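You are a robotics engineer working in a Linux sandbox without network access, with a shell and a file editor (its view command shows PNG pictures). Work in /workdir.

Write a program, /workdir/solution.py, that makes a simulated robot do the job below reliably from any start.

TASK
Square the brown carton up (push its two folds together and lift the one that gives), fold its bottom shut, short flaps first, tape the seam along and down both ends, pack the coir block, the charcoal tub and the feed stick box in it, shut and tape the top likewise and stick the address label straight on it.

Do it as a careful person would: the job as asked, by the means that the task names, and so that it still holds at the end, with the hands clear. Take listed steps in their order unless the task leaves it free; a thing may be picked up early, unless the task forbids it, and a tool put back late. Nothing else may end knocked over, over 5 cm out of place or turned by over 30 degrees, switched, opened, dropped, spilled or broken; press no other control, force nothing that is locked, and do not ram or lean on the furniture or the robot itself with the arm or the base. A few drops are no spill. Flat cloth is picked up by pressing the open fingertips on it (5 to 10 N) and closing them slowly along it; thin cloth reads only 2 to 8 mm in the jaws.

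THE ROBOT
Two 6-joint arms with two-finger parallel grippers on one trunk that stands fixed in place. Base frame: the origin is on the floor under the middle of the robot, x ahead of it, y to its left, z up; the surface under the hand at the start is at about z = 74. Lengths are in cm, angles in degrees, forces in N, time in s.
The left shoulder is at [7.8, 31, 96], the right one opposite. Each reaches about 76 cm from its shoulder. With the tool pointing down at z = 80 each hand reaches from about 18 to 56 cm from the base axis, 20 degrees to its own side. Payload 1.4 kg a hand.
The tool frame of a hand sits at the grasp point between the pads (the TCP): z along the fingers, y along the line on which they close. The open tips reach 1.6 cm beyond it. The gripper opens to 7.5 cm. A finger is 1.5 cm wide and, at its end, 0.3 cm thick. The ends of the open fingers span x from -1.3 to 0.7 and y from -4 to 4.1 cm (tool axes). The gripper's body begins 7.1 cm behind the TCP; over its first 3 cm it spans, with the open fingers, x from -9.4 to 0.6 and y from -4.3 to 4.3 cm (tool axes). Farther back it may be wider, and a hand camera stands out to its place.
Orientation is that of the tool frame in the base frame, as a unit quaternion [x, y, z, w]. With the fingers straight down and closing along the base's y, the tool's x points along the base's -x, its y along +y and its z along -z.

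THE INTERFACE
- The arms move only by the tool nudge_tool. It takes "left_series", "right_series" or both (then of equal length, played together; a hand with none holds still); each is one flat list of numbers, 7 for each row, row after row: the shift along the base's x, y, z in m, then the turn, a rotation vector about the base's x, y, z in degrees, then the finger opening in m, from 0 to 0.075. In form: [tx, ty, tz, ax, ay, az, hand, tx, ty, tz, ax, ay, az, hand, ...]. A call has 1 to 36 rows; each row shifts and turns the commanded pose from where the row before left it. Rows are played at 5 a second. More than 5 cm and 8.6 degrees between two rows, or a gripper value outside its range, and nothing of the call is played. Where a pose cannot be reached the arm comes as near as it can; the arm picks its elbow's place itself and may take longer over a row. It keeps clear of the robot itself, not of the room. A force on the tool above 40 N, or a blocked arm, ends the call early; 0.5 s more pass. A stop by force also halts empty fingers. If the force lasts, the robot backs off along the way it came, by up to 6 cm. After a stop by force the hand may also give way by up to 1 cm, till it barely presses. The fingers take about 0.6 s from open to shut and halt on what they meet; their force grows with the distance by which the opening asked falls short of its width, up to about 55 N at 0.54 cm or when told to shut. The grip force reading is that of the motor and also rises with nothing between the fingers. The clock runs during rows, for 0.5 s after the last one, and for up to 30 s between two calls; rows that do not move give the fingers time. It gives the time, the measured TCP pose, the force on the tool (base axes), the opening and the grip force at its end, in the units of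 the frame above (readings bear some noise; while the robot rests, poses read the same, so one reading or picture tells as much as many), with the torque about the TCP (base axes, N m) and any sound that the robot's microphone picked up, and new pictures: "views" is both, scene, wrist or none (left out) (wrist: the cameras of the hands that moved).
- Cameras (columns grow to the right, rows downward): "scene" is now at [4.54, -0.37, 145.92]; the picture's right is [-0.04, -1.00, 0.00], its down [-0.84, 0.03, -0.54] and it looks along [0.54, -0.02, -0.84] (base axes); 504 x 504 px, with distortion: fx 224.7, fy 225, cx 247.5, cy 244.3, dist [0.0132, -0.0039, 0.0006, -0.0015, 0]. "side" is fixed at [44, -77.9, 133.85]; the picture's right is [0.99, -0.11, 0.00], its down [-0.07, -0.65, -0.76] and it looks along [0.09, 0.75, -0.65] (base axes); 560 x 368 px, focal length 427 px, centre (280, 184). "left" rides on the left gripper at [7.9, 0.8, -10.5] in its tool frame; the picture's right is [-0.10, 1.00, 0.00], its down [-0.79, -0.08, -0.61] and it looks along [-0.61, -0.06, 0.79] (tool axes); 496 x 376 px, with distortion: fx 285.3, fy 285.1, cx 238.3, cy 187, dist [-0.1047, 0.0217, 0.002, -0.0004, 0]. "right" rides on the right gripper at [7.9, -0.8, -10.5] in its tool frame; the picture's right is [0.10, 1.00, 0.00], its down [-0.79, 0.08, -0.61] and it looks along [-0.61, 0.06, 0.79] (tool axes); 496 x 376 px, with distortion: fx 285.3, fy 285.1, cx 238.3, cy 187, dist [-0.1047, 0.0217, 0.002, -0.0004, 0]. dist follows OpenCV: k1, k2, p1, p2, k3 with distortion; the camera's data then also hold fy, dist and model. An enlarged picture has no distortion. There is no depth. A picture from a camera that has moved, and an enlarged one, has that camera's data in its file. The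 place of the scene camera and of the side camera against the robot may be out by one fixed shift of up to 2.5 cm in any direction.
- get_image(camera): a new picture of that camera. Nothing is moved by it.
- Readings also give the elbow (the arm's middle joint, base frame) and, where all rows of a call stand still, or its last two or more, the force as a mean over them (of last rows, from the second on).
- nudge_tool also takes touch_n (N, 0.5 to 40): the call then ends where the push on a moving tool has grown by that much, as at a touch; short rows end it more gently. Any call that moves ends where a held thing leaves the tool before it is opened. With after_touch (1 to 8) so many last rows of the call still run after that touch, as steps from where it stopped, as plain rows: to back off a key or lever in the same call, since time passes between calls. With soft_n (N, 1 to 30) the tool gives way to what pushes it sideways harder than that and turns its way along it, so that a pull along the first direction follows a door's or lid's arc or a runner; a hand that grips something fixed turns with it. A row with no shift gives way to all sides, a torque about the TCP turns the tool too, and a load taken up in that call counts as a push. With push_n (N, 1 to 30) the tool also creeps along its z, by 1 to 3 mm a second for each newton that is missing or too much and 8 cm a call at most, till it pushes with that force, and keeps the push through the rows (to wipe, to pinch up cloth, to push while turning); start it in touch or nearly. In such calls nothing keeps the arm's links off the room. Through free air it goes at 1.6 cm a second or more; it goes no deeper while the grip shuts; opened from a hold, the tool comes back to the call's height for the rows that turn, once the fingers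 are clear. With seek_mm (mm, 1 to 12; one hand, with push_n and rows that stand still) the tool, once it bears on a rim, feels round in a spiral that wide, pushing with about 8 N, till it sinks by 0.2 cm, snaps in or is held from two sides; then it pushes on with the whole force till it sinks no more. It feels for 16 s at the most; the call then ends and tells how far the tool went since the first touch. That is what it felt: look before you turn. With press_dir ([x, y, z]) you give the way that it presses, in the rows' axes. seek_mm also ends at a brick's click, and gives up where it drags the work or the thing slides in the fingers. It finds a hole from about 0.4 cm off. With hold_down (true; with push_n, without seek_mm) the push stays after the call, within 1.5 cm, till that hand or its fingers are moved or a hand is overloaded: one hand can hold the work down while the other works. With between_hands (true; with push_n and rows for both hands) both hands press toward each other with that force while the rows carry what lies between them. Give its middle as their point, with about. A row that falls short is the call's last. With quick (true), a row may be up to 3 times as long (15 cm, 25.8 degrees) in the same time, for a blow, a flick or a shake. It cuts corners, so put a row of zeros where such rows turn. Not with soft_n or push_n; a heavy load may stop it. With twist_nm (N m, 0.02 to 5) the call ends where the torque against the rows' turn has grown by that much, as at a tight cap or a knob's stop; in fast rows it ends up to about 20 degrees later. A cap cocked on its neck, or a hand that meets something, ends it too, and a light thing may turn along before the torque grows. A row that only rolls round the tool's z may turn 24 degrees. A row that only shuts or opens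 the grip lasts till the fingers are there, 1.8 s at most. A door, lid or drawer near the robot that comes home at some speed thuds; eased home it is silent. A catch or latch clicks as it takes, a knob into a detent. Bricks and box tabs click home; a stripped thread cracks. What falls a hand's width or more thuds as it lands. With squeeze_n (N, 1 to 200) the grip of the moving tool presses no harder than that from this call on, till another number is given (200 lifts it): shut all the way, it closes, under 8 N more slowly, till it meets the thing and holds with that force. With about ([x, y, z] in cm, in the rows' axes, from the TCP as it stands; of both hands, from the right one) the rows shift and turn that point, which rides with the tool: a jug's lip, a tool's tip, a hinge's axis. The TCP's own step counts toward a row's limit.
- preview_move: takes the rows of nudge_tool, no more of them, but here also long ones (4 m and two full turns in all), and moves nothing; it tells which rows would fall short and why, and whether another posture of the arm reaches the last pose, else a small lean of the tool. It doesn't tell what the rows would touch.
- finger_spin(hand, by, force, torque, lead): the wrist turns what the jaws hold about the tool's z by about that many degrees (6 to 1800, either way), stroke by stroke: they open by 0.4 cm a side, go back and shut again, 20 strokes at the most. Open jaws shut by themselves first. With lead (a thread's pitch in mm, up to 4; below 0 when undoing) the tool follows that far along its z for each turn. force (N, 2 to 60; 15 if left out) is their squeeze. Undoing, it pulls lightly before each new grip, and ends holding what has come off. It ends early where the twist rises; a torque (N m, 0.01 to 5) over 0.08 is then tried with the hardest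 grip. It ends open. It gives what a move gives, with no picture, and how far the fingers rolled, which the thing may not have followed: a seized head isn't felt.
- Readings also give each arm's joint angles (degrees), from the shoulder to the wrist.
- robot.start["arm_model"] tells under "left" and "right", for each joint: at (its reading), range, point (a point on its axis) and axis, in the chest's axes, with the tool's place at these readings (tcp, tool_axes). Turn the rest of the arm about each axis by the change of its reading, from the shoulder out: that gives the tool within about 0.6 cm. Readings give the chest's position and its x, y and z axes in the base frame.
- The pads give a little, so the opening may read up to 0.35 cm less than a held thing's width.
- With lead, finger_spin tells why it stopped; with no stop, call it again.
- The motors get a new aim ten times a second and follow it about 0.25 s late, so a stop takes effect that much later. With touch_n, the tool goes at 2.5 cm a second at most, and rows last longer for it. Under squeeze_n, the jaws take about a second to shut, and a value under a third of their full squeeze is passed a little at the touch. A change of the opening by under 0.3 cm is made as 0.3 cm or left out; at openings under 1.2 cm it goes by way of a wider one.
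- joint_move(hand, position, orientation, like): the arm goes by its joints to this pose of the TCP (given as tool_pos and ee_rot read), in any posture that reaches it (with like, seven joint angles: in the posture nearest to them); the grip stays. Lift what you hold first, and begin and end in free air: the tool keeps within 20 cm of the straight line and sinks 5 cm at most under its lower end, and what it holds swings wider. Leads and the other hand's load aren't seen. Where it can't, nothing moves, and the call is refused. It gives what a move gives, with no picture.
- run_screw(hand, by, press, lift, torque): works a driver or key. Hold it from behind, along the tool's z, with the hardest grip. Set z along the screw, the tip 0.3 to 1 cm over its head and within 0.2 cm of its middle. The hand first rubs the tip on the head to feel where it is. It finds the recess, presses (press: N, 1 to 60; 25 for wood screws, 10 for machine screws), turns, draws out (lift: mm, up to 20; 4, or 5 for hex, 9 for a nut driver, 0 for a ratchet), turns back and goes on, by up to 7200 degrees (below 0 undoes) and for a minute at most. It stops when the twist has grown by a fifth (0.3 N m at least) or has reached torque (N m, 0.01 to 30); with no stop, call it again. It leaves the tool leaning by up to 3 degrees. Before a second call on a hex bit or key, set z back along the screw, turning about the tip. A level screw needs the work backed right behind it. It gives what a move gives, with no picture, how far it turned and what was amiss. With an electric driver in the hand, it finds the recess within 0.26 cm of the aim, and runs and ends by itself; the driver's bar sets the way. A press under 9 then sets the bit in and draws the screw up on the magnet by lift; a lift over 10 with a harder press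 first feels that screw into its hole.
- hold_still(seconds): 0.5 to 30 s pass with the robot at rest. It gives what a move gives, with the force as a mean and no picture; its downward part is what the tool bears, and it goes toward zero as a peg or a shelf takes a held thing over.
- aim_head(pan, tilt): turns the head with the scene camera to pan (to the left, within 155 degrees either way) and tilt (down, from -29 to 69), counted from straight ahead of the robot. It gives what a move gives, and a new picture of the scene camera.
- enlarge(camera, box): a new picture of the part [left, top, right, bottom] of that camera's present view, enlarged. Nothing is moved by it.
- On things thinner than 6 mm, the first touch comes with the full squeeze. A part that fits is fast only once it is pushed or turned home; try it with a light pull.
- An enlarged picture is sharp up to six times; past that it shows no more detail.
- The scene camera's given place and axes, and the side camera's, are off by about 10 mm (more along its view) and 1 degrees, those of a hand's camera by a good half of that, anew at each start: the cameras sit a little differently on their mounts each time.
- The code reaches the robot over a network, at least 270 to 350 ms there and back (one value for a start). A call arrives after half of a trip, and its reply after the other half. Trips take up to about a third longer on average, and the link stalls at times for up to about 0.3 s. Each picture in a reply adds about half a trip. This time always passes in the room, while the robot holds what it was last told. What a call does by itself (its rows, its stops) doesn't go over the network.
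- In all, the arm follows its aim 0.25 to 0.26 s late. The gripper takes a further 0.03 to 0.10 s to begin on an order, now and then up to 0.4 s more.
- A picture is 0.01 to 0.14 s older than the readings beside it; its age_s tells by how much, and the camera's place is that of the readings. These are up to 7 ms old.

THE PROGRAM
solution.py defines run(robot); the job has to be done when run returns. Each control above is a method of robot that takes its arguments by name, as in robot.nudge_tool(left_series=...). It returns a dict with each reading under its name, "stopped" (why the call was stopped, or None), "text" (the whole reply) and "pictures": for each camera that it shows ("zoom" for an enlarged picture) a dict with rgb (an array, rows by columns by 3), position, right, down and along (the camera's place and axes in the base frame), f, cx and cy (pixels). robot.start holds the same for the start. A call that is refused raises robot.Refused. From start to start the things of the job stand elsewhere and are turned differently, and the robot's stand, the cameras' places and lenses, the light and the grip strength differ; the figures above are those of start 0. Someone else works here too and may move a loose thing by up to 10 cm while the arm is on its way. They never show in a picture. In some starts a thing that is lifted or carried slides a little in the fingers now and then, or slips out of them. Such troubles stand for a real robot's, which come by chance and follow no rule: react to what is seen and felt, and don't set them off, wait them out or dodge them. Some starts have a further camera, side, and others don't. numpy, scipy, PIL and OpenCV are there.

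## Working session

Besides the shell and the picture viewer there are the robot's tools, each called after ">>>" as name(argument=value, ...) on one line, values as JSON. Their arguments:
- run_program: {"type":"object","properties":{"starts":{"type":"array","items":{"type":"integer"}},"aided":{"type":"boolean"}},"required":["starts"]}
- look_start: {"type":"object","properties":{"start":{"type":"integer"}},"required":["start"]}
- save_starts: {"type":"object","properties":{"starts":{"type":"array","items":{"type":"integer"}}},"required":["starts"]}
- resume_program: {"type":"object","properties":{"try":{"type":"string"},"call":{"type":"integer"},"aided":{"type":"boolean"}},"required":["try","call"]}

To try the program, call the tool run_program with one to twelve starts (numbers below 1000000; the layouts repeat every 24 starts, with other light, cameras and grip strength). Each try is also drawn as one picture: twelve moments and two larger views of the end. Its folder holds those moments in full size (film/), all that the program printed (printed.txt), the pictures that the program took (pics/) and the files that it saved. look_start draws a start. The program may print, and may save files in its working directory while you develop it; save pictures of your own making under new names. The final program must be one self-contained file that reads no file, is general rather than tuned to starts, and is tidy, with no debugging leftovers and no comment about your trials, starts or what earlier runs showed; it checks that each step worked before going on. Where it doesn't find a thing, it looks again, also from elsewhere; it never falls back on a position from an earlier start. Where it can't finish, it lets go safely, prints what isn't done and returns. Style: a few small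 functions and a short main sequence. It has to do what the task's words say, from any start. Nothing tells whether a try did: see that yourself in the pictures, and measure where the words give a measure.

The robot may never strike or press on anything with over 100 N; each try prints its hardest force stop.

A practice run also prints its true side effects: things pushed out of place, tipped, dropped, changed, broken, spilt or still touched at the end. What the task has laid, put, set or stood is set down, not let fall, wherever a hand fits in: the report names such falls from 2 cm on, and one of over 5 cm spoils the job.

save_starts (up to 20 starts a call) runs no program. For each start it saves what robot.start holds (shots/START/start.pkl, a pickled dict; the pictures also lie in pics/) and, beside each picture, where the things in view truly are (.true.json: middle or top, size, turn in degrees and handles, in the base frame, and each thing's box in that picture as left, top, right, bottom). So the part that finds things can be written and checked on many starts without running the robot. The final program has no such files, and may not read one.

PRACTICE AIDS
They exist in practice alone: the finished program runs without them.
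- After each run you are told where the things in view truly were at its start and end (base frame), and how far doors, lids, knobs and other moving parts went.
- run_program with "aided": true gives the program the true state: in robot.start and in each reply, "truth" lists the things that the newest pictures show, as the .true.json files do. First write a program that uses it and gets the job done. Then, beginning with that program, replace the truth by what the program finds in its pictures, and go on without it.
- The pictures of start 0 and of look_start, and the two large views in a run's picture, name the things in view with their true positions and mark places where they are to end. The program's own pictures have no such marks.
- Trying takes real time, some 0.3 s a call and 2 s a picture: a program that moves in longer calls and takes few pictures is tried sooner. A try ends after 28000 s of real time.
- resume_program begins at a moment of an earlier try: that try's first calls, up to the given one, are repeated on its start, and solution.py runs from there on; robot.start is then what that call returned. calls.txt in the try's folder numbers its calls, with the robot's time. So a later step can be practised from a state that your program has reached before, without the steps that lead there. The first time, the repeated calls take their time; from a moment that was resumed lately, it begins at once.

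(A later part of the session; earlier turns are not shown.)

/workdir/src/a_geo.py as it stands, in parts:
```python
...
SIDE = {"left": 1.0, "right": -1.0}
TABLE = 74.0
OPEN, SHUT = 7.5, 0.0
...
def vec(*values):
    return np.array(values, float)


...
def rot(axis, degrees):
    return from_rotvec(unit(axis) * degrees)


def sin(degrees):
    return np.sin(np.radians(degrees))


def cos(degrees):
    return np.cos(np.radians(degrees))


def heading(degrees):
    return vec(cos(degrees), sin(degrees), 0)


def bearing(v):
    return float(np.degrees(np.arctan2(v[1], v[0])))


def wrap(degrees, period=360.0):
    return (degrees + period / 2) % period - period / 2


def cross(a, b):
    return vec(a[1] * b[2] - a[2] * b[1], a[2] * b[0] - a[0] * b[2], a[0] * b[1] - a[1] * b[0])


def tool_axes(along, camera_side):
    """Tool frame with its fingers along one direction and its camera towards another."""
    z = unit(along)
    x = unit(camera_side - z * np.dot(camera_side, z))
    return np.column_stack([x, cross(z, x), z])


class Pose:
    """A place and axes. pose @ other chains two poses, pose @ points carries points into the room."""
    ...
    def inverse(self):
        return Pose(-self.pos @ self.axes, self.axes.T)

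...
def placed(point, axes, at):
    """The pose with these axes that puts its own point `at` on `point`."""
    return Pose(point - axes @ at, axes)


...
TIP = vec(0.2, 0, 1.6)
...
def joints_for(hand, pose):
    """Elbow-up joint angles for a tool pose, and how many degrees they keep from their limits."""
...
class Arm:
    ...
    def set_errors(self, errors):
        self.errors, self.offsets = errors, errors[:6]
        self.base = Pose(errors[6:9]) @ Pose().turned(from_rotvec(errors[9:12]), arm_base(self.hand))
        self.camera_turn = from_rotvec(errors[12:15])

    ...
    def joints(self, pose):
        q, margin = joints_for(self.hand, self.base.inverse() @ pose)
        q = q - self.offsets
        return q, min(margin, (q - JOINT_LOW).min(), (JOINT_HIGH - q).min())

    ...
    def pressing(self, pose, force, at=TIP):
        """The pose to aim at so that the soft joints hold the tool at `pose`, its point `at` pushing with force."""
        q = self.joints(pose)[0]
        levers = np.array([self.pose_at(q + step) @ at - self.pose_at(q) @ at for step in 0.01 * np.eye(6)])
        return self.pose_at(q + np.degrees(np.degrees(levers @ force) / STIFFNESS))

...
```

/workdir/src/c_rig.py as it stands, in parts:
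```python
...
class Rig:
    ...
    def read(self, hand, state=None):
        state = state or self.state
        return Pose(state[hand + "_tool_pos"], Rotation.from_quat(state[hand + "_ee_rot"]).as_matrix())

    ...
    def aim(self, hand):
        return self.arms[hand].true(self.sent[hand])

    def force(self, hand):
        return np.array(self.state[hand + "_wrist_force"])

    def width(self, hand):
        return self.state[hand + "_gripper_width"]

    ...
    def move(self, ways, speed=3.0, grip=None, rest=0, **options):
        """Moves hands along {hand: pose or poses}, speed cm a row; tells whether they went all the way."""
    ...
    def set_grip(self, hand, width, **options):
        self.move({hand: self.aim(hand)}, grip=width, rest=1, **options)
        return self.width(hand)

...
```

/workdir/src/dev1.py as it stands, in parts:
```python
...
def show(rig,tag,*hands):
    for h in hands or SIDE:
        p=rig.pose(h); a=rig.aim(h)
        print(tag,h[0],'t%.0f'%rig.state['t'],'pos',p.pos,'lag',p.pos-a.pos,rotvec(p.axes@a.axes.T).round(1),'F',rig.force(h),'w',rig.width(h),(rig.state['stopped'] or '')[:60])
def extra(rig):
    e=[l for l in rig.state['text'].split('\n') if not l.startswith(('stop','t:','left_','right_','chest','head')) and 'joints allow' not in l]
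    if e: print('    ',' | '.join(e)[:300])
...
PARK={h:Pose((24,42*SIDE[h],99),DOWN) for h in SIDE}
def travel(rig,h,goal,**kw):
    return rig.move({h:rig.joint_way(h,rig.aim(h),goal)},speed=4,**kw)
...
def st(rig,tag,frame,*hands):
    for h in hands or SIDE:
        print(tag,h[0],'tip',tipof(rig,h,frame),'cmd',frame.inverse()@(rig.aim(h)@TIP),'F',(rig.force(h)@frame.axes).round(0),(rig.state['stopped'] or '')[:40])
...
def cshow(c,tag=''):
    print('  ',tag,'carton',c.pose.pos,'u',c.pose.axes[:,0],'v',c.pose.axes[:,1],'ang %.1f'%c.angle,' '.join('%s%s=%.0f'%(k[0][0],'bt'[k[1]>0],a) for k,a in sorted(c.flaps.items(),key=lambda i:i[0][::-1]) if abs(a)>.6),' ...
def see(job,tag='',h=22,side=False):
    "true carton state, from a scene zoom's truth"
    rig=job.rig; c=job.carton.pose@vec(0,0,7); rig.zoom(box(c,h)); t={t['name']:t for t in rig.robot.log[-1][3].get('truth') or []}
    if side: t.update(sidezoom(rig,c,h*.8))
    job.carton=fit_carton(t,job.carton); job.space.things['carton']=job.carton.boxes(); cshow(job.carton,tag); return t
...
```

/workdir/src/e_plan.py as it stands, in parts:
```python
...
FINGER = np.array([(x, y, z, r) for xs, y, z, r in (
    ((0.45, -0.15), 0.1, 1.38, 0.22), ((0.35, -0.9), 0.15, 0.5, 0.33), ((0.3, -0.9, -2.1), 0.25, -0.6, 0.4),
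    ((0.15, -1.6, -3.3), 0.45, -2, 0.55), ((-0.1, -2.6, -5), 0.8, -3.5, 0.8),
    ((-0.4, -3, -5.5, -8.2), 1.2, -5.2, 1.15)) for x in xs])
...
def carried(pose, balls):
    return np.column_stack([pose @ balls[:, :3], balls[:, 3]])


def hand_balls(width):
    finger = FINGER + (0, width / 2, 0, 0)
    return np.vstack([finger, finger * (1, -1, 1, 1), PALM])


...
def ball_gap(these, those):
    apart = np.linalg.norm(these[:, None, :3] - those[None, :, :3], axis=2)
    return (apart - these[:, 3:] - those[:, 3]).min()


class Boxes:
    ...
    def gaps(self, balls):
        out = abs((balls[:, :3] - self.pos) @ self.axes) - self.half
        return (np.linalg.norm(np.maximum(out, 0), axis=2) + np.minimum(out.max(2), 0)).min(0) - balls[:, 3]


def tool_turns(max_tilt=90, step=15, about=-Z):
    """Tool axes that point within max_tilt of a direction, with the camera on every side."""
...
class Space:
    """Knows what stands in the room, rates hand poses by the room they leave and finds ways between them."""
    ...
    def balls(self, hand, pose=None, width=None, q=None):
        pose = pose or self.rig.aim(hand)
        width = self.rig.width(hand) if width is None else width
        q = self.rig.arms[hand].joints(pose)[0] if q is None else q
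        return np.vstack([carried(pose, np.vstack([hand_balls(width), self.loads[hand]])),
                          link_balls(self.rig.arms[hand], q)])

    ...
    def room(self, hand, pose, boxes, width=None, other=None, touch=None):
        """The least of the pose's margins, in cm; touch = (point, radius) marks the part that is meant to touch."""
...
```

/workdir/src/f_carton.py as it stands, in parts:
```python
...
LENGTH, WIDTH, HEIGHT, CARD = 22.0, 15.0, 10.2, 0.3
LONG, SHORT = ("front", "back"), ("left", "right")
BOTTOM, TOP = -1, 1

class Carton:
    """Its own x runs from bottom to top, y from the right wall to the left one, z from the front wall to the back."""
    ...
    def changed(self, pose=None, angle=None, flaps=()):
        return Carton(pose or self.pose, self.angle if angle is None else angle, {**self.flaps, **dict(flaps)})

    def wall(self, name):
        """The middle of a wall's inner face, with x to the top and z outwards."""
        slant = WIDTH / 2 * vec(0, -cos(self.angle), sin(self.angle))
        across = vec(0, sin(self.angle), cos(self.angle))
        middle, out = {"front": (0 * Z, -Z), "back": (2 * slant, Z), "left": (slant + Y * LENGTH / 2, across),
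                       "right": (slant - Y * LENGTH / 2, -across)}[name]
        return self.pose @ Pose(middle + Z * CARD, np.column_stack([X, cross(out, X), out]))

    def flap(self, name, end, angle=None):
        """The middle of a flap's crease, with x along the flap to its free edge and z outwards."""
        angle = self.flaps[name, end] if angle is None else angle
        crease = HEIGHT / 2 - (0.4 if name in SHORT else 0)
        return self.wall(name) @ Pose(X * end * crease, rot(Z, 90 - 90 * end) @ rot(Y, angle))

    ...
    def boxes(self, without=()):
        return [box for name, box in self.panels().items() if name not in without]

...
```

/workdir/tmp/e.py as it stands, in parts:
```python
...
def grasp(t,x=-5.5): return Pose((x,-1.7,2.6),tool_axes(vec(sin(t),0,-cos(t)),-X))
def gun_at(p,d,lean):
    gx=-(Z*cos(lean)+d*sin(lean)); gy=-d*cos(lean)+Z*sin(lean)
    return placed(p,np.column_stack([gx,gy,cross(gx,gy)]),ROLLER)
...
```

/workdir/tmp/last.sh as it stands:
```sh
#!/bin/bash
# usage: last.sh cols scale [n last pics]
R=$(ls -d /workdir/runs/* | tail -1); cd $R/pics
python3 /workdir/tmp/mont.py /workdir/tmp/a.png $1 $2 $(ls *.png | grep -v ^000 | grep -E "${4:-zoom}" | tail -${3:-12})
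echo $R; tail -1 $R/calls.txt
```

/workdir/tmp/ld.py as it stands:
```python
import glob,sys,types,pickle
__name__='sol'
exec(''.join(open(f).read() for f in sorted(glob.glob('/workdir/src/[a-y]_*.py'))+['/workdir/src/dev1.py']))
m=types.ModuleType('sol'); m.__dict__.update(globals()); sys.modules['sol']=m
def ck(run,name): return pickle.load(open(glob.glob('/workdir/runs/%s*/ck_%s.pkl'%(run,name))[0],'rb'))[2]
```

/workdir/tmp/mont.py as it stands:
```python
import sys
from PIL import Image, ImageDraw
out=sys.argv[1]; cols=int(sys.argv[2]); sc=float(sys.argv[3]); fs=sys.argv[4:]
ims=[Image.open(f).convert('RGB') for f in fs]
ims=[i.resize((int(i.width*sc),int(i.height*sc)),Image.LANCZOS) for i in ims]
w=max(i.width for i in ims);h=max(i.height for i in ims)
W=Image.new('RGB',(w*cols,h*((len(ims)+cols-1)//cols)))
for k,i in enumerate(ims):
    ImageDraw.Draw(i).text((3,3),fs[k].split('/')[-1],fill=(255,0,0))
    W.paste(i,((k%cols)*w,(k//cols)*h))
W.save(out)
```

View /workdir/tmp/a.png

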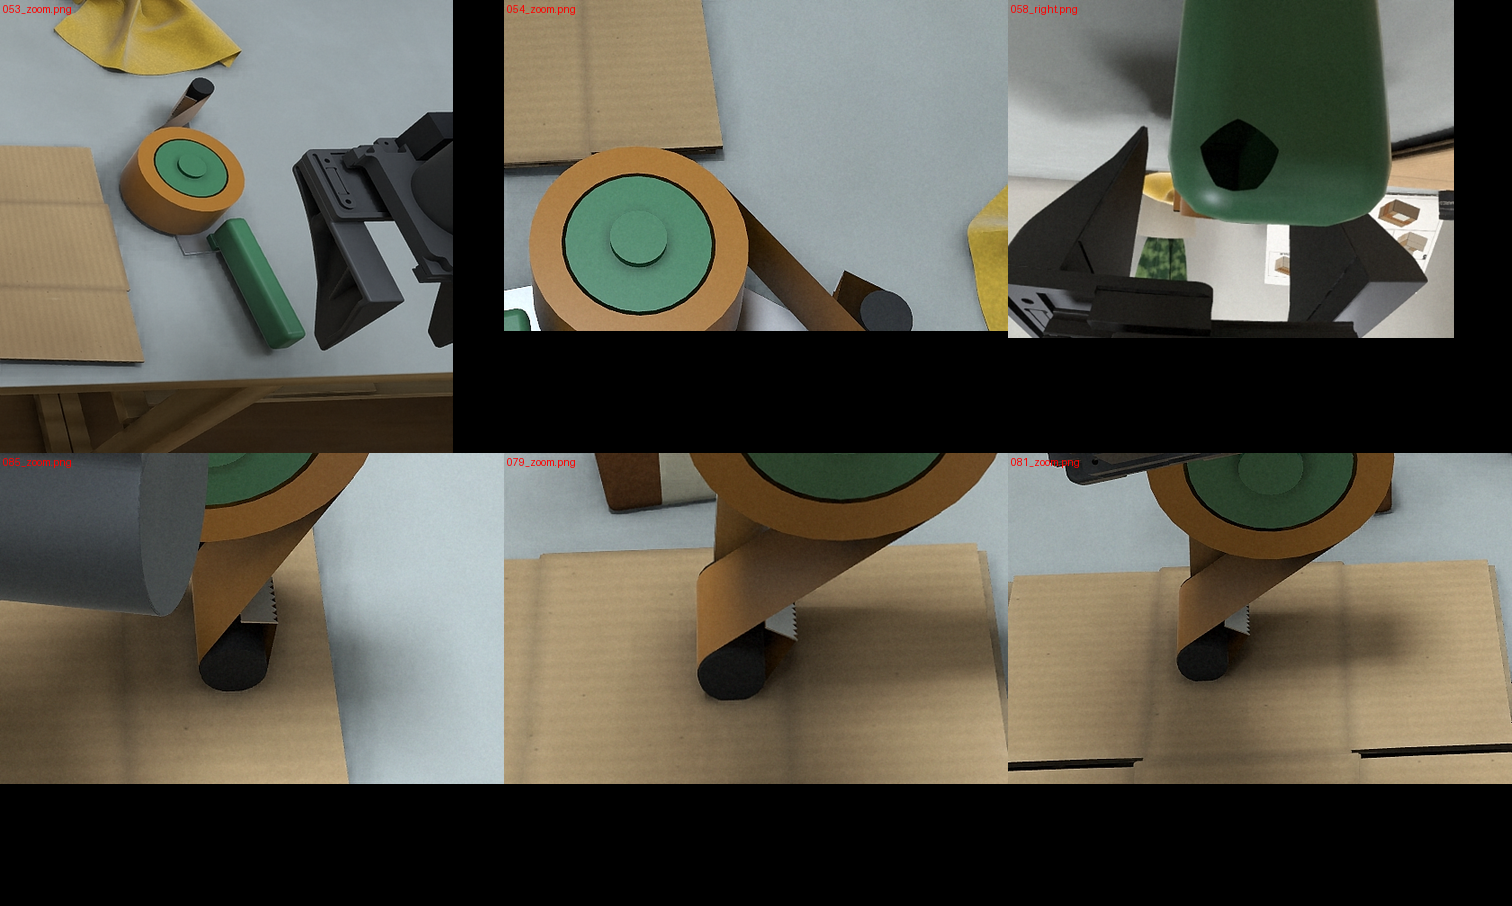

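```bash
cd /workdir && cat > tmp/t.py <<'EOF'
exec(open('/workdir/tmp/ld.py').read())
exec(open('/workdir/tmp/e.py').read())
def path(c,d,top):
    e=heading(d); c=vec(*c,top)
    P=[(c-e*12.5-Z*5,0),(c-e*12.5,5),(c-e*8+Z*1.2,15),(c+Z*1.2,25),(c+e*11+Z*1.2,35),(c+e*12.5-Z*2,55),(c+e*12.5-Z*6,55),(c+e*12.5-Z*6,35)]
    return [gun_at(p,e,l) for p,l in P]
def rev(t,x=-5.5): return Pose((x,-1.7,2.6),tool_axes(vec(sin(t),0,-cos(t)),X))
for name,G,ds in (('normal45',lambda:[grasp(45),grasp(35)],(150,165,180,195,210,225,240,255,270)),('rev',lambda:[rev(t) for t in(-15,0,15,30)],(45,60,75,90,105,120,135,150))):
 for top in (91.8,84.5):
  print(name,'top',top,ds)
  for c in((38,-20),(38,-8),(45,-28),(45,-20),(45,-8),(52,-28),(52,-20),(52,-8),(58,-20)):
    row=[]
    for d in ds:
        best=max((min(joints_for('right',g@k)[1] for g in path(c,d,top)),i) for i,k in enumerate(G()))
        row.append('%4.0f/%d'%best)
    print(c,' '.join(row))
EOF
python3 tmp/t.py
```

```text
normal45 top 91.8 (150, 165, 180, 195, 210, 225, 240, 255, 270)
(38, -20)  -50/0  -19/0  -35/1  -32/0  -42/0  -49/0  -63/0  -71/0  -69/0
(38, -8)  -46/1  -30/1  -11/1  -21/1  -40/1  -53/0  -61/0  -66/0  -69/0
(45, -28)   -8/1  -24/1  -42/1  -55/0  -63/0  -68/0  -69/0  -68/0  -71/1
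(45, -20)  -23/1  -11/1  -33/1  -50/1  -61/0  -69/0  -72/0  -72/0  -68/0
(45, -8)  -34/1  -20/1  -24/1  -47/1  -66/1  -77/0  -85/0  -89/0  -88/0
(52, -28)  -23/1  -47/1  -67/1  -80/0  -88/0  -93/0  -93/0  -90/0  -94/1
(52, -20)  -16/1  -35/1  -58/1  -76/0  -87/0  -94/0  -97/0  -96/0  -92/0
(52, -8)  -27/1  -25/1  -51/1  -74/1  -91/0 -103/0 -109/0 -112/0 -110/0
(58, -20)  -30/1  -56/1  -80/1  -98/0 -110/0 -116/0 -119/0 -118/0 -113/0
normal45 top 84.5 (150, 165, 180, 195, 210, 225, 240, 255, 270)
(38, -20)  -50/0  -19/0   -7/1  -26/0  -33/0  -42/0  -48/0  -58/0  -62/0
(38, -8)  -46/1  -30/1  -24/1  -12/1  -29/0  -42/0  -51/0  -55/0  -62/0
(45, -28)  -22/0  -13/1  -32/0  -44/0  -52/0  -56/0  -62/0  -62/0  -66/0
(45, -20)  -23/1  -18/0  -22/1  -39/0  -51/0  -58/0  -61/0  -61/0  -61/0
(45, -8)  -34/1  -20/1  -14/1  -38/1  -56/0  -68/0  -76/0  -79/0  -78/0
(52, -28)  -13/1  -37/1  -57/0  -71/0  -79/0  -83/0  -83/0  -80/0  -90/0
(52, -20)  -16/1  -25/1  -49/1  -66/0  -78/0  -85/0  -88/0  -86/0  -81/0
(52, -8)  -27/1  -15/1  -41/1  -65/1  -82/0  -94/0 -101/0 -103/0 -101/0
(58, -20)  -21/1  -47/1  -72/1  -89/0 -101/0 -108/0 -111/0 -108/0 -103/0
rev top 91.8 (45, 60, 75, 90, 105, 120, 135, 150)
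(38, -20)  -73/2    5/1   12/1   19/1   26/1   22/2   23/2   18/3
(38, -8)  -83/0  -23/1    4/0   15/1   23/1   32/1   28/2   28/2
(45, -28)    4/0   16/1   24/1   31/1   30/2   26/2    9/2    1/2
(45, -20)  -22/1    6/0   19/1   27/1   30/1   33/2   22/2    7/2
(45, -8)  -97/0  -29/0   -0/0   14/0   31/1   33/1   39/2   27/2
(52, -28)  -10/0   13/0   29/1   36/1   38/2   28/2    8/2   -4/1
(52, -20)  -28/0   -5/0   14/0   34/1   33/1   37/2   18/2    2/1
(52, -8)  -65/0  -40/0  -15/0   13/0   28/1   37/2   26/1   21/1
(58, -20)  -47/0  -22/0    6/0   22/1   38/1   28/1   18/1   -2/1
rev top 84.5 (45, 60, 75, 90, 105, 120, 135, 150)
(38, -20)  -68/2   -2/1    1/2   11/2   16/2   22/2   20/3   14/3
(38, -8)  -94/1  -20/1   -0/1    5/1   13/2   21/2   28/2   27/3
(45, -28)    1/1    6/1   14/2   22/2   30/2   28/3   12/3   -4/3
(45, -20)  -19/1    3/1    9/1   17/1   25/2   31/2   29/3    7/3
(45, -8) -111/0  -35/1  -13/1   14/1   26/1   29/2   33/2   24/3
(52, -28)  -22/1    4/1   26/1   28/2   37/2   24/3    5/2  -12/2
(52, -20)  -40/1  -17/1   10/1   27/1   33/2   33/3   19/2   -0/2
(52, -8)  -72/1  -40/0  -15/0    1/1   29/1   37/2   32/2   19/2
(58, -20)  -48/0  -22/0   -5/0   26/1   38/2   34/2   12/2  -12/2
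```

```bash
cd /workdir
cp tmp/e.py tmp/e_square.py
cat >> src/f_carton.py <<'EOF'

    def corners(self):
        return np.vstack([pose @ (CUBE * half) for pose, half in self.boxes()])

    def middle(self):
        return (self.wall("front").pos + self.wall("back").pos) / 2

    def moved(self, x, y, yaw, tip, lift=0.0):
        """The carton with its middle over (x, y), tipped away from the robot by `tip` degrees and resting on the table."""
        turned = self.changed(Pose(axes=rot(Z, yaw) @ rot(Y, tip)))
        shift = vec(x, y, TABLE + lift) - vec(*turned.middle()[:2], turned.corners()[:, 2].min())
        return turned.changed(turned.pose + shift)

    def stance(self):
        """Where its middle is, how it is turned and how far it is tipped."""
        yaw = bearing(self.pose.axes[:, 1]) - 90
        up = rot(Z, -yaw) @ self.pose.axes[:, 2]
        return vec(*self.middle()[:2], yaw, wrap(np.degrees(np.arctan2(up[0], up[2])) - 135) + 135)
EOF
sed -i 's/^BOTTOM, TOP = -1, 1/BOTTOM, TOP = -1, 1\nCUBE = np.array([(x, y, z) for x in (-1, 1) for y in (-1, 1) for z in (-1, 1)])/' src/f_carton.py
cat > tmp/e.py <<'EOF'
ROLLER=vec(14.2,-5.1,3.0)
def grasp(t,x=-5.5): return Pose((x,-1.7,2.6),tool_axes(vec(sin(t),0,-cos(t)),-X))
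def rev(t,x=-5.5): return Pose((x,-1.7,2.6),tool_axes(vec(sin(t),0,-cos(t)),X))
def gun_at(p,d,lean):
    gx=-(Z*cos(lean)+d*sin(lean)); gy=-d*cos(lean)+Z*sin(lean)
    return placed(p,np.column_stack([gx,gy,cross(gx,gy)]),ROLLER)
def gs(job,tag):
    rig=job.rig; g=rig.pose('right')@job.g.inverse(); a=rig.aim('right')@job.g.inverse()
    print(tag,'roller',g@ROLLER,'cmd',a@ROLLER,'F',rig.force('right').round(0),'T',rig.state['right_torque'],'w',rig.width('right'),(rig.state['stopped'] or '')[:50]); extra(rig)
def touching(point,axes,normal,width=0.):
    pose=placed(point,axes,TIP); b=carried(pose,hand_balls(width)[:2*len(FINGER)])
    return pose-normal*((b[:,:3]-point)@normal-b[:,3]).min()
def carry(job,goal,grip=(0,0),force=6):
    rig,S=job.rig,job.space; c=job.carton; a=c.stance(); goal=np.array(goal,float)
    at=lambda k,lift=1.5:c.moved(*(a+(goal-a)*k),lift)
    keys=[at(0,0),at(.33),at(.66),at(1,0)]; boxes=[S.boxes(['carton'],k.boxes()) for k in keys]
    def left(k,o,gap=0):
        beta,psi,side=o; w=k.wall('left'); s=w.axes@heading(psi); n=w.axes[:,2]
        return touching(w@vec(grip[0],-grip[1],CARD+gap),tool_axes(-n*cos(beta)-s*sin(beta),s*side),n,7)
    def right(k,ax,gap=0):
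        w=k.wall('right'); return touching(w@vec(grip[0],grip[1],CARD+gap),rot(Z,k.stance()[2])@ax,w.axes[:,2])
    def rooms(h,f,wd):
        return lambda o:(S.room(h,f(k,o),b,wd,touch=(f(k,o)@TIP,6)) for k,b in zip(keys,boxes))
    t0=time.time()
    lo=S.best([(b,p,s) for b in(10,20,30,40) for p in range(0,360,15) for s in(1,-1)],rooms('left',left,7),'clamp l',lambda o:o[0]/100)
    ro=S.best(tool_turns(60,15,Y),rooms('right',right,0),'clamp r',lambda ax:(1-ax[1,2])*2)
    print('left',lo,np.array(list(rooms('left',left,7)(lo))),'right',ro[:,2],np.array(list(rooms('right',right,0)(ro))),'%.1fs'%(time.time()-t0))
    S.travel('left',left(c,lo,2),width=7); S.travel('right',right(c,ro,2),width=0)
    def hold(k,f):
        n=k.wall('left').axes[:,2]
        return rig.arms['left'].pressing(left(k,lo),-n*f),rig.arms['right'].pressing(right(k,ro),n*f)
    def go(*pairs,**kw):
        return rig.move(dict(zip(SIDE,zip(*pairs))),**kw)
    go(hold(c,0),hold(c,force),speed=.6,rest=1); st(rig,'clamp',Pose()); see(job,'clamp')
    go(hold(at(0),force),*[hold(at(k),force) for k in np.linspace(0,.5,8)[1:]],speed=1.2); see(job,'half',side=True); cshow(at(.5),'want')
    go(*[hold(at(k),force) for k in np.linspace(.5,1,8)[1:]],hold(at(1,-.2),force),speed=1.2,rest=1); st(rig,'down',Pose()); see(job,'down'); cshow(at(1,0),'want')
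    e=at(1,0); go(hold(e,0),(left(e,lo,2.5),right(e,ro,2.5)),speed=.8); see(job,'free',side=True); print(job.carton.stance())
def up(job): print(job.carton.stance()); carry(job,(46,-17,5,90))
EOF
./m up 033 square +v
```

```text
[ 45.18 -19.72  -4.88   0.01]
left (20, 195, -1) [1.36 2.51 2.51 2.51] right [ 0.43  0.87 -0.25] [2.42 2.47 2.45 2.45] 0.1s
clamp l tip [45.   -9.42 82.24] cmd [45.   -9.42 82.24] F [ 0. -1. -1.] 
clamp r tip [ 43.81 -30.18  82.32] cmd [ 43.81 -30.18  82.32] F [-4.  2. -0.] 
   clamp carton [ 45.23 -19.16  74.08] u [ 1.   -0.09 -0.  ] v [0.09 1.   0.  ] ang 85.8  err 0.08
   half carton [ 45.23 -19.16  74.08] u [ 1.   -0.09 -0.  ] v [0.09 1.   0.  ] ang 85.8  err 0.08
   want carton [ 40.09 -17.82  84.48] u [ 0.71  0.   -0.71] v [-0.  1.  0.] ang 85.8  err 0.00
down l tip [44.75 -6.47 87.11] cmd [44.75 -6.47 87.11] F [ 0. -1. -1.] 
down r tip [ 46.63 -27.48  86.92] cmd [ 46.63 -27.48  86.92] F [-4.  2. -0.] 
   down carton [ 45.23 -19.16  74.08] u [ 1.   -0.09 -0.  ] v [0.09 1.   0.  ] ang 85.8  err 0.08
   want carton [ 38.2  -17.13  86.7 ] u [ 0.  0. -1.] v [-0.09  1.    0.  ] ang 85.8  err 0.00
   free carton [ 45.23 -19.16  74.08] u [ 1.   -0.09 -0.  ] v [0.09 1.   0.  ] ang 85.8  err 0.08
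[ 45.18 -19.72  -4.88   0.01]
-- up done, call 82, t 213

resume 033_start0 call 70
```

>>> resume_program(try="033_start0", call=70, aided=true)

```text
start 0: the program ran to its end; ended at 223 s after 12 calls; force stops 0; side effects: swap carton back is still touched; picture: runs/034_start0/film.png
truly, at the start (base frame, cm): coir block middle [48.6, 3.6, 75.8], turned 7.0 degrees; brown carton inside top [40.8, -13.5, 81.8], turned -93.0 degrees; charcoal tub middle [68.4, -2.0, 76.8], turned -6.0 degrees; feed stick box middle [50.8, 15.9, 75.5], turned -97.0 degrees; address label middle [62.9, 12.0, 81.5], turned -83.0 degrees; brown carton back bottom flap middle [35.5, -28.2, 75.1], turned to 0.0 degrees (shut 90.0, open 0.0); brown carton front bottom flap middle [36.3, -13.2, 74.2], turned to 0.0 degrees (shut 90.0, open 0.0); brown carton right bottom flap middle [35.7, -31.7, 74.4], turned to -0.0 degrees (shut 90.0, open 0.0); brown carton left bottom flap middle [36.9, -9.7, 74.8], turned to 0.0 degrees (shut 90.0, open 0.0); brown carton back wall middle [44.4, -28.7, 75.1], turned to 178.0 degrees (shut 90.0, open 0.0); brown carton right wall middle [44.1, -32.2, 74.4], turned to 2.0 degrees (shut 90.0, open 0.0); brown carton left wall middle [45.4, -10.2, 74.8], turned to 2.0 degrees (shut 90.0, open 0.0); brown carton back top flap middle [53.2, -29.2, 75.1], turned to 0.0 degrees (shut 90.0, open 0.0); brown carton front top flap middle [54.1, -14.2, 74.2], turned to 0.0 degrees (shut 90.0, open 0.0); brown carton left top flap middle [53.9, -10.7, 74.8], turned to 0.0 degrees (shut 90.0, open 0.0); green tape gun middle [46.9, -49.0, 76.9], turned 5.0 degrees
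truly, at the end (base frame, cm): brown carton middle [43.6, -12.9, 74.2], turned -81.0 degrees; coir block middle [48.8, 4.1, 75.8], turned 3.0 degrees; brown carton inside top [39.2, -13.6, 81.8], turned -81.0 degrees; charcoal tub middle [68.4, -2.0, 76.8], turned -6.0 degrees; feed stick box middle [50.8, 15.9, 75.5], turned -97.0 degrees; address label middle [62.9, 12.0, 81.5], turned -83.0 degrees; brown carton right wall middle [46.1, -28.5, 80.2], turned to 52.4 degrees (shut 90.0, open 0.0); brown carton left wall middle [42.6, -6.4, 80.4], turned to 52.4 degrees (shut 90.0, open 0.0); brown carton left top flap middle [51.0, -5.1, 80.5], turned to -0.6 degrees (shut 90.0, open 0.0); brown carton back wall middle [45.0, -21.9, 86.4], turned to 127.6 degrees (shut 90.0, open 0.0); brown carton right top flap middle [54.5, -27.1, 80.2], turned to -0.0 degrees (shut 90.0, open 0.0); brown carton right bottom flap middle [37.7, -29.8, 80.2], turned to 0.0 degrees (shut 90.0, open 0.0); brown carton back top flap middle [53.8, -20.5, 86.4], turned to 1.2 degrees (shut 90.0, open 0.0); brown carton left bottom flap middle [34.2, -7.8, 80.4], turned to 0.1 degrees (shut 90.0, open 0.0); brown carton back bottom flap middle [36.3, -23.3, 86.4], turned to 0.0 degrees (shut 90.0, open 0.0); brown carton front top flap middle [52.4, -11.5, 74.2], turned to 1.1 degrees (shut 90.0, open 0.0)
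truly, parts that move: brown carton back bottom flap turns from 90 (shut) to 0 (open) degrees: 0 at the start, 0 to 0 on the way, 0 at the end; brown carton front bottom flap turns from 90 (shut) to 0 (open) degrees: 0 at the start, -0.1 to 0 on the way, 0 at the end; brown carton right bottom flap turns from 90 (shut) to 0 (open) degrees: -0 at the start, -0 to -0 on the way, 0 at the end; brown carton left bottom flap turns from 90 (shut) to 0 (open) degrees: 0 at the start, 0 to 0.1 on the way, 0.1 at the end; brown carton back wall turns from 90 (shut) to 0 (open) degrees: 178 at the start, 45 to 178 on the way, 127.6 at the end; brown carton right wall turns from 90 (shut) to 0 (open) degrees: 2 at the start, 2 to 135 on the way, 52.4 at the end; brown carton left wall turns from 90 (shut) to 0 (open) degrees: 2 at the start, 2 to 135 on the way, 52.4 at the end; brown carton back top flap turns from 90 (shut) to 0 (open) degrees: 0 at the start, 0 to 2.4 on the way, 1.2 at the end
[ 45.18 -19.72  -4.88   0.01]
left (20, 195, -1) [1.36 2.51 2.51 2.51] right [ 0.43  0.87 -0.25] [2.42 2.47 2.45 2.45] 0.1s
clamp l tip [45.86 -8.65 82.  ] cmd [45.   -9.42 82.24] F [-1.  9. -0.] 
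clamp r tip [ 44.33 -31.08  81.7 ] cmd [ 43.81 -30.18  82.32] F [ 2. -9. -0.] 
   clamp carton [ 45.42 -19.4   74.08] u [ 1.   -0.08  0.  ] v [0.08 1.   0.  ] ang 85.2  err 0.07
   half carton [ 43.98 -17.83  77.08] u [ 0.99  0.13 -0.  ] v [-0.12  0.95 -0.28] ang 70.1 ft=1 err 0.10
   want carton [ 40.09 -17.82  84.48] u [ 0.71  0.   -0.71] v [-0.  1.  0.] ang 85.8  err 0.00
down l tip [45.02 -7.57 89.81] cmd [44.75 -6.47 87.11] F [-2.  2. 12.] 
down r tip [ 46.77 -27.3   89.43] cmd [ 46.63 -27.48  86.92] F [-1. -5. 11.] 
   down carton [ 43.95 -14.94  74.11] u [ 0.99  0.16 -0.01] v [-0.16  0.99  0.  ] ang 77.2 bt=2 ft=1 err 0.08
   want carton [ 38.2  -17.13  86.7 ] u [ 0.  0. -1.] v [-0.09  1.    0.  ] ang 85.8  err 0.00
   free carton [ 43.62 -12.9   74.06] u [0.99 0.16 0.  ] v [-0.16  0.99 -0.  ] ang 52.4 bt=1 ft=1 err 0.10
[ 44.34 -17.42   9.05  -0.06]
-- up done, call 82, t 222
```

```bash
cd /workdir && tmp/last.sh 3 0.9 6
```

```text
/workdir/runs/034_start0
82 222.4 s enlarge
```

View /workdir/tmp/a.png

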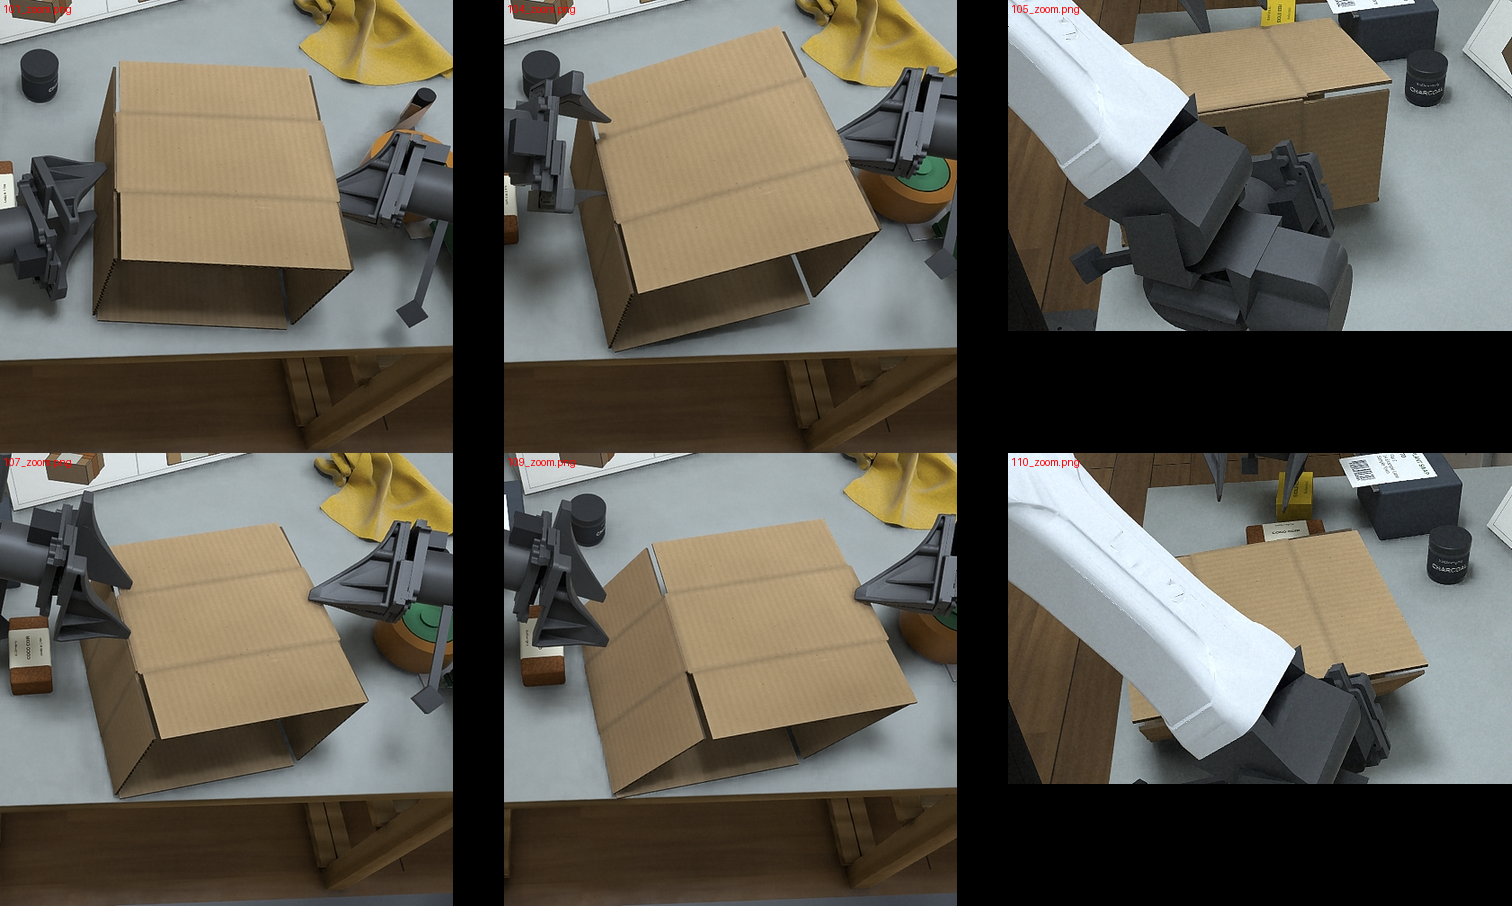

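```bash
cd /workdir && python3 - <<'EOF'
s=open('tmp/e.py').read()
s=s.replace("""    go(hold(at(0),force),*[hold""","""    for z in (1,2,3):
        go(hold(at(0,z),force),speed=.5,rest=1); st(rig,'z%d'%z,Pose()); see(job)
    for k in (.1,.2,.3):
        go(hold(at(k,2),force),speed=.5,rest=1); st(rig,'k%.1f'%k,Pose()); see(job); cshow(at(k,2),'want')
    return
    go(hold(at(0),force),*[hold""")
open('tmp/e.py','w').write(s)
EOF
./m up 033 square +away; python3 tmp/mont.py tmp/a.png 4 0.7 runs/034_start0/film/0[4-9]*.png runs/034_start0/film/1*.png
```

```text
-- up done, call 86, t 211
resume 033_start0 call 70
```

>>> resume_program(try="033_start0", call=70, aided=true)

```text
start 0: the program ran to its end; ended at 227 s after 17 calls; force stops 0; side effects: swap carton right is still touched; swap carton left is still touched; picture: runs/035_start0/film.png
truly, at the start (base frame, cm): coir block middle [48.6, 3.6, 75.8], turned 7.0 degrees; brown carton inside top [40.8, -13.5, 81.8], turned -93.0 degrees; charcoal tub middle [68.4, -2.0, 76.8], turned -6.0 degrees; feed stick box middle [50.8, 15.9, 75.5], turned -97.0 degrees; address label middle [62.9, 12.0, 81.5], turned -83.0 degrees; brown carton back bottom flap middle [35.5, -28.2, 75.1], turned to 0.0 degrees (shut 90.0, open 0.0); brown carton front bottom flap middle [36.3, -13.2, 74.2], turned to 0.0 degrees (shut 90.0, open 0.0); brown carton right bottom flap middle [35.7, -31.7, 74.4], turned to -0.0 degrees (shut 90.0, open 0.0); brown carton left bottom flap middle [36.9, -9.7, 74.8], turned to 0.0 degrees (shut 90.0, open 0.0); brown carton back wall middle [44.4, -28.7, 75.1], turned to 178.0 degrees (shut 90.0, open 0.0); brown carton right wall middle [44.1, -32.2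, 74.4], turned to 2.0 degrees (shut 90.0, open 0.0); brown carton left wall middle [45.4, -10.2, 74.8], turned to 2.0 degrees (shut 90.0, open 0.0); brown carton back top flap middle [53.2, -29.2, 75.1], turned to 0.0 degrees (shut 90.0, open 0.0); brown carton front top flap middle [54.1, -14.2, 74.2], turned to 0.0 degrees (shut 90.0, open 0.0); brown carton left top flap middle [53.9, -10.7, 74.8], turned to 0.0 degrees (shut 90.0, open 0.0); green tape gun middle [46.9, -49.0, 76.9], turned 5.0 degrees
truly, at the end (base frame, cm): brown carton middle [42.3, -18.0, 79.3], turned -87.0 degrees; coir block middle [48.8, 4.1, 75.8], turned 3.0 degrees; brown carton inside top [40.0, -16.5, 87.7], turned -87.0 degrees; charcoal tub middle [68.4, -2.0, 76.8], turned -6.0 degrees; feed stick box middle [50.8, 15.9, 75.5], turned -97.0 degrees; address label middle [62.9, 12.0, 81.5], turned -83.0 degrees; brown carton right wall middle [44.9, -30.0, 88.6], turned to 71.0 degrees (shut 90.0, open 0.0); brown carton left wall middle [43.7, -8.0, 84.7], turned to 71.0 degrees (shut 90.0, open 0.0); brown carton right bottom flap middle [36.8, -30.0, 90.9], turned to -0.0 degrees (shut 90.0, open 0.0); brown carton right top flap middle [53.1, -29.9, 86.4], turned to -0.0 degrees (shut 90.0, open 0.0); brown carton left bottom flap middle [35.6, -8.0, 86.9], turned to 0.1 degrees (shut 90.0, open 0.0); brown carton left top flap middle [51.9, -7.9, 82.4], turned to 0.0 degrees (shut 90.0, open 0.0); brown carton back wall middle [46.4, -20.0, 94.0], turned to 109.0 degrees (shut 90.0, open 0.0); brown carton back bottom flap middle [37.8, -20.0, 96.3], turned to 0.0 degrees (shut 90.0, open 0.0); brown carton back top flap middle [54.9, -19.9, 91.6], turned to 0.0 degrees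 (shut 90.0, open 0.0); brown carton front bottom flap middle [33.8, -18.0, 81.7], turned to 0.0 degrees (shut 90.0, open 0.0)
truly, parts that move: brown carton back bottom flap turns from 90 (shut) to 0 (open) degrees: 0 at the start, 0 to 0 on the way, 0 at the end; brown carton front bottom flap turns from 90 (shut) to 0 (open) degrees: 0 at the start, 0 to 0 on the way, 0 at the end; brown carton right bottom flap turns from 90 (shut) to 0 (open) degrees: -0 at the start, -0 to -0 on the way, -0 at the end; brown carton left bottom flap turns from 90 (shut) to 0 (open) degrees: 0 at the start, 0 to 0.1 on the way, 0.1 at the end; brown carton back wall turns from 90 (shut) to 0 (open) degrees: 178 at the start, 94.2 to 178 on the way, 109 at the end; brown carton right wall turns from 90 (shut) to 0 (open) degrees: 2 at the start, 2 to 85.8 on the way, 71 at the end; brown carton left wall turns from 90 (shut) to 0 (open) degrees: 2 at the start, 2 to 85.8 on the way, 71 at the end; brown carton back top flap turns from 90 (shut) to 0 (open) degrees: 0 at the start, 0 to 0 on the way, 0 at the end
[ 45.18 -19.72  -4.88   0.01]
left (20, 195, -1) [1.36 2.51 2.51 2.51] right [ 0.43  0.87 -0.25] [2.42 2.47 2.45 2.45] 0.1s
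clamp l tip [45.83 -8.65 82.03] cmd [45.   -9.42 82.24] F [0. 8. 0.] 
clamp r tip [ 44.36 -31.06  81.79] cmd [ 43.81 -30.18  82.32] F [-1. -6.  0.] 
   clamp carton [ 45.45 -19.4   74.11] u [ 1.   -0.08  0.  ] v [ 0.08  1.   -0.  ] ang 85.0  err 0.09
z1 l tip [45.75 -8.59 82.27] cmd [44.99 -9.41 83.14] F [ 1.  6. -3.] 
z1 r tip [ 44.24 -31.06  82.51] cmd [ 43.82 -30.19  83.26] F [ 0. -5. -1.] 
    carton [ 45.19 -19.28  74.53] u [ 1.   -0.08 -0.02] v [ 0.08  1.   -0.03] ang 83.2  err 0.08
z2 l tip [45.75 -8.61 82.87] cmd [44.99 -9.41 84.14] F [ 3.  6. -5.] 
z2 r tip [ 44.32 -31.    83.49] cmd [ 43.82 -30.19  84.27] F [ 1. -8. -2.] 
    carton [ 45.14 -19.2   75.33] u [ 1.   -0.08 -0.03] v [ 0.08  1.   -0.05] ang 81.6  err 0.08
z3 l tip [45.77 -8.59 83.82] cmd [44.99 -9.41 85.13] F [ 3.  7. -2.] 
z3 r tip [ 44.3  -30.99  84.54] cmd [ 43.83 -30.19  85.27] F [  2. -10.  -2.] 
    carton [ 45.13 -19.18  76.31] u [ 1.   -0.08 -0.03] v [ 0.08  1.   -0.05] ang 81.3  err 0.08
k0.1 l tip [45.48 -8.35 84.9 ] cmd [44.93 -9.14 86.14] F [-1.  7. -1.] 
k0.1 r tip [ 44.59 -30.78  85.55] cmd [ 44.12 -29.94  86.16] F [-1. -7. -2.] 
    carton [ 43.89 -18.88  77.49] u [ 0.98 -0.05 -0.18] v [ 0.05  1.   -0.04] ang 81.6  err 0.08
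   want carton [ 44.08 -18.81  77.99] u [ 0.99 -0.07 -0.16] v [0.07 1.   0.  ] ang 85.8  err 0.00
k0.2 l tip [45.21 -8.14 86.51] cmd [44.89 -8.86 87.9 ] F [-2.  7. -2.] 
k0.2 r tip [ 44.79 -30.62  87.07] cmd [ 44.41 -29.68  87.82] F [ 2. -6. -0.] 
    carton [ 42.68 -18.71  79.35] u [ 0.94 -0.03 -0.33] v [ 0.02  1.   -0.03] ang 82.1  err 0.09
   want carton [ 42.97 -18.5   79.93] u [ 0.95 -0.05 -0.31] v [0.05 1.   0.  ] ang 85.8  err 0.00
k0.3 l tip [44.82 -8.26 88.35] cmd [44.86 -8.58 89.35] F [-1.  3. -5.] 
k0.3 r tip [ 44.83 -29.94  88.54] cmd [ 44.7  -29.42  89.19] F [-1. -2. -0.] 
    carton [ 42.29 -17.99  79.16] u [ 0.96  0.   -0.26] v [-0.05  0.98 -0.18] ang 71.2  err 0.08
   want carton [ 41.91 -18.23  81.77] u [ 0.89 -0.03 -0.45] v [0.03 1.   0.  ] ang 85.8  err 0.00
-- up done, call 86, t 223
```

```bash
cd /workdir
python3 - <<'EOF'
s=open('tmp/e.py').read()
i=s.index("    for z in (1,2,3):"); j=s.index("    go(hold(at(0),force),*[hold")
s=s[:i]+s[j:]
s=s[:s.index('def up(job)')]+'''
def swing(job,name,goal):
    rig,S=job.rig,job.space; c=job.carton; a=c.stance(); goal=np.array(goal,float)
    def at(k,lift=None,bend=None):
        lift=np.interp(k,(0,.2,.8,1),(0,2,3,3)) if lift is None else lift
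        return c.moved(*(a+(goal-a)*k),lift).changed(flaps={name:np.interp(k,(0,.3,1),(0,4,-15)) if bend is None else bend})
    keys=[c,at(.33),at(.66),at(1),at(1,0,0)]; boxes=[S.boxes(['carton'],k.boxes()) for k in keys]
    def pose(k,o,back=0):
        h,skew,side,along=o
        return k.flap(*name)@Pose((5.3+back,along,CARD/2),tool_axes(-heading(skew),side*heading(skew+90)))
    def rooms(o):
        yield S.room(o[0],pose(c,o,6),boxes[0],4)
        for k,b in zip(keys,boxes): yield S.room(o[0],pose(k,o),b,.3,touch=(pose(k,o).pos,7))
    t0=time.time()
    o=S.best([(h,sk,s,al) for h in SIDE for sk in range(-60,61,10) for s in(1,-1) for al in(-8,-4,0,4,8)],rooms,'swing',lambda o:abs(o[3])/10+abs(o[1])/100)
    h=o[0]; print(o,np.array(list(rooms(o))),'%.1fs'%(time.time()-t0))
    other='left' if h=='right' else 'right'
    S.travel(other,PARK[other]); S.travel(h,pose(c,o,6),width=4); rig.move({h:pose(c,o)},speed=1.5,rest=1); see(job,'at',side=True)
    print('w',rig.set_grip(h,0)); see(job,'pinched')
    rig.move({h:[pose(at(k),o) for k in np.linspace(0,.5,6)[1:]]},speed=1.5); see(job,'half',side=True); cshow(at(.5),'want')
    rig.move({h:[pose(at(k),o) for k in np.linspace(.5,1,6)[1:]]},speed=1.5,rest=2); see(job,'up',side=True); cshow(at(1),'want')
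    rig.move({h:pose(at(1,.3,0),o)},speed=.6,rest=2); see(job,'down'); cshow(at(1,.3,0),'want'); show(rig,'down',h)
    rig.set_grip(h,3); rig.move({h:pose(at(1,.3,0),o,6)},speed=1.5); see(job,'free',side=True); print(job.carton.stance())
def up(job): swing(job,('back',BOTTOM),(44,-17,10,90))
'''
open('tmp/e.py','w').write(s)
EOF
./m up 033 square +v +away
```

```text
Traceback (most recent call last):
  File "solution.py", line 946, in run
    step(job); job.rig.robot=None
    ~~~~^^^^^
  File "solution.py", line 918, in up
    def up(job): swing(job,('back',BOTTOM),(44,-17,10,90))
                 ~~~~~^^^^^^^^^^^^^^^^^^^^^^^^^^^^^^^^^^^^
  File "solution.py", line 909, in swing
    o=S.best([(h,sk,s,al) for h in SIDE for sk in range(-60,61,10) for s in(1,-1) for al in(-8,-4,0,4,8)],rooms,'swing',lambda o:abs(o[3])/10+abs(o[1])/100)
  File "solution.py", line 652, in best
    raise Failed("found no way to " + what)
sol.Failed: found no way to swing


resume 033_start0 call 70
```

```bash
cd /workdir && cat >> src/dev1.py <<'EOF'
def why(S,h,pose,boxes,width,other=None):
    q,m=S.rig.arms[h].joints(pose); b=S.balls(h,pose,width,q); g=boxes.gaps(b)
    return 'q%s m%.0f box%.1f@%d stand%.1f'%(q.round(0),m,g.min(),g.argmin(),S.stand.gaps(b[:-2]).min())+('' if other is None else ' other%.1f'%ball_gap(b,other))
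_best=Space.best
def _best2(options,rooms,what,*a,**k):
    options=list(options)
    try: return _best(options,rooms,what,*a,**k)
    except Failed:
        R=sorted([(-min(r),i,r) for i,o in enumerate(options) for r in [list(rooms(o))]])
        for _,i,r in R[:3]: print('  no',what,options[i],np.array(r))
        raise
Space.best=staticmethod(_best2)
EOF
cat > tmp/t.py <<'EOF'
exec(open('/workdir/tmp/ld.py').read())
job=ck('033','square'); rig=job.rig; S=job.space
for a in rig.arms.values(): a.set_errors(np.zeros(15))
S.things={'table':S.things['table']}
name=('back',BOTTOM)
for x,y in((38,-12),(45,-12),(45,-20),(52,-12),(52,-28)):
  for yaw in(-10,15):
    c=Carton(Pose(),90).moved(x,y,yaw,0); a=c.stance(); goal=vec(44,-17,10,90); out=[]
    for h in SIDE:
      best=(-9,)
      for al in(0,25,45):
        at=lambda k,l,b:c.moved(*(a+(goal-a)*k),l).changed(flaps={name:b})
        keys=[at(0,0,-al),at(.5,2,-5),at(1,3,-15),at(1,0,0)]; B=[S.boxes(more=k.boxes()) for k in keys]
        pose=lambda k,o,back=0:k.flap(*name)@Pose((5.3+back,o[2],CARD/2),tool_axes(-heading(o[0]),o[1]*heading(o[0]+90)))
        for o in [(sk,s,g) for sk in range(-60,61,15) for s in(1,-1) for g in(-8,0,8)]:
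            r=[S.room(h,pose(keys[0],o,4),B[0],4)]+[S.room(h,pose(k,o),b,.3,touch=(pose(k,o).pos,7)) for k,b in zip(keys,B)]
            best=max(best,(round(float(min(r)),1),-al,o,int(np.argmin(r))))
      out.append(best)
    print(x,y,yaw,out)
EOF
python3 tmp/t.py
```

```text
38 -12 -10 [(0.6, -25, (-60, -1, -8), 3), (-4.7, -25, (60, 1, -8), 3)]
38 -12 15 [(0.6, -45, (-60, -1, -8), 3), (-4.7, -25, (60, 1, -8), 3)]
45 -12 -10 [(0.6, -25, (-60, -1, -8), 3), (-4.7, -25, (60, 1, -8), 3)]
45 -12 15 [(0.6, -25, (-60, -1, -8), 3), (-4.7, -25, (60, 1, -8), 3)]
45 -20 -10 [(0.6, -25, (-60, -1, -8), 3), (-4.7, -25, (60, 1, -8), 3)]
45 -20 15 [(0.6, -25, (-60, -1, -8), 3), (-4.7, -25, (60, 1, -8), 3)]
52 -12 -10 [(0.6, -25, (-60, -1, -8), 3), (-4.7, 0, (60, 1, -8), 3)]
52 -12 15 [(0.6, -25, (-60, -1, -8), 3), (-4.7, -25, (60, 1, -8), 3)]
52 -28 -10 [(0.6, 0, (-60, -1, -8), 3), (-4.7, -25, (60, 1, -8), 3)]
52 -28 15 [(0.6, -25, (-60, -1, -8), 3), (-4.7, 0, (60, 1, -8), 3)]
```

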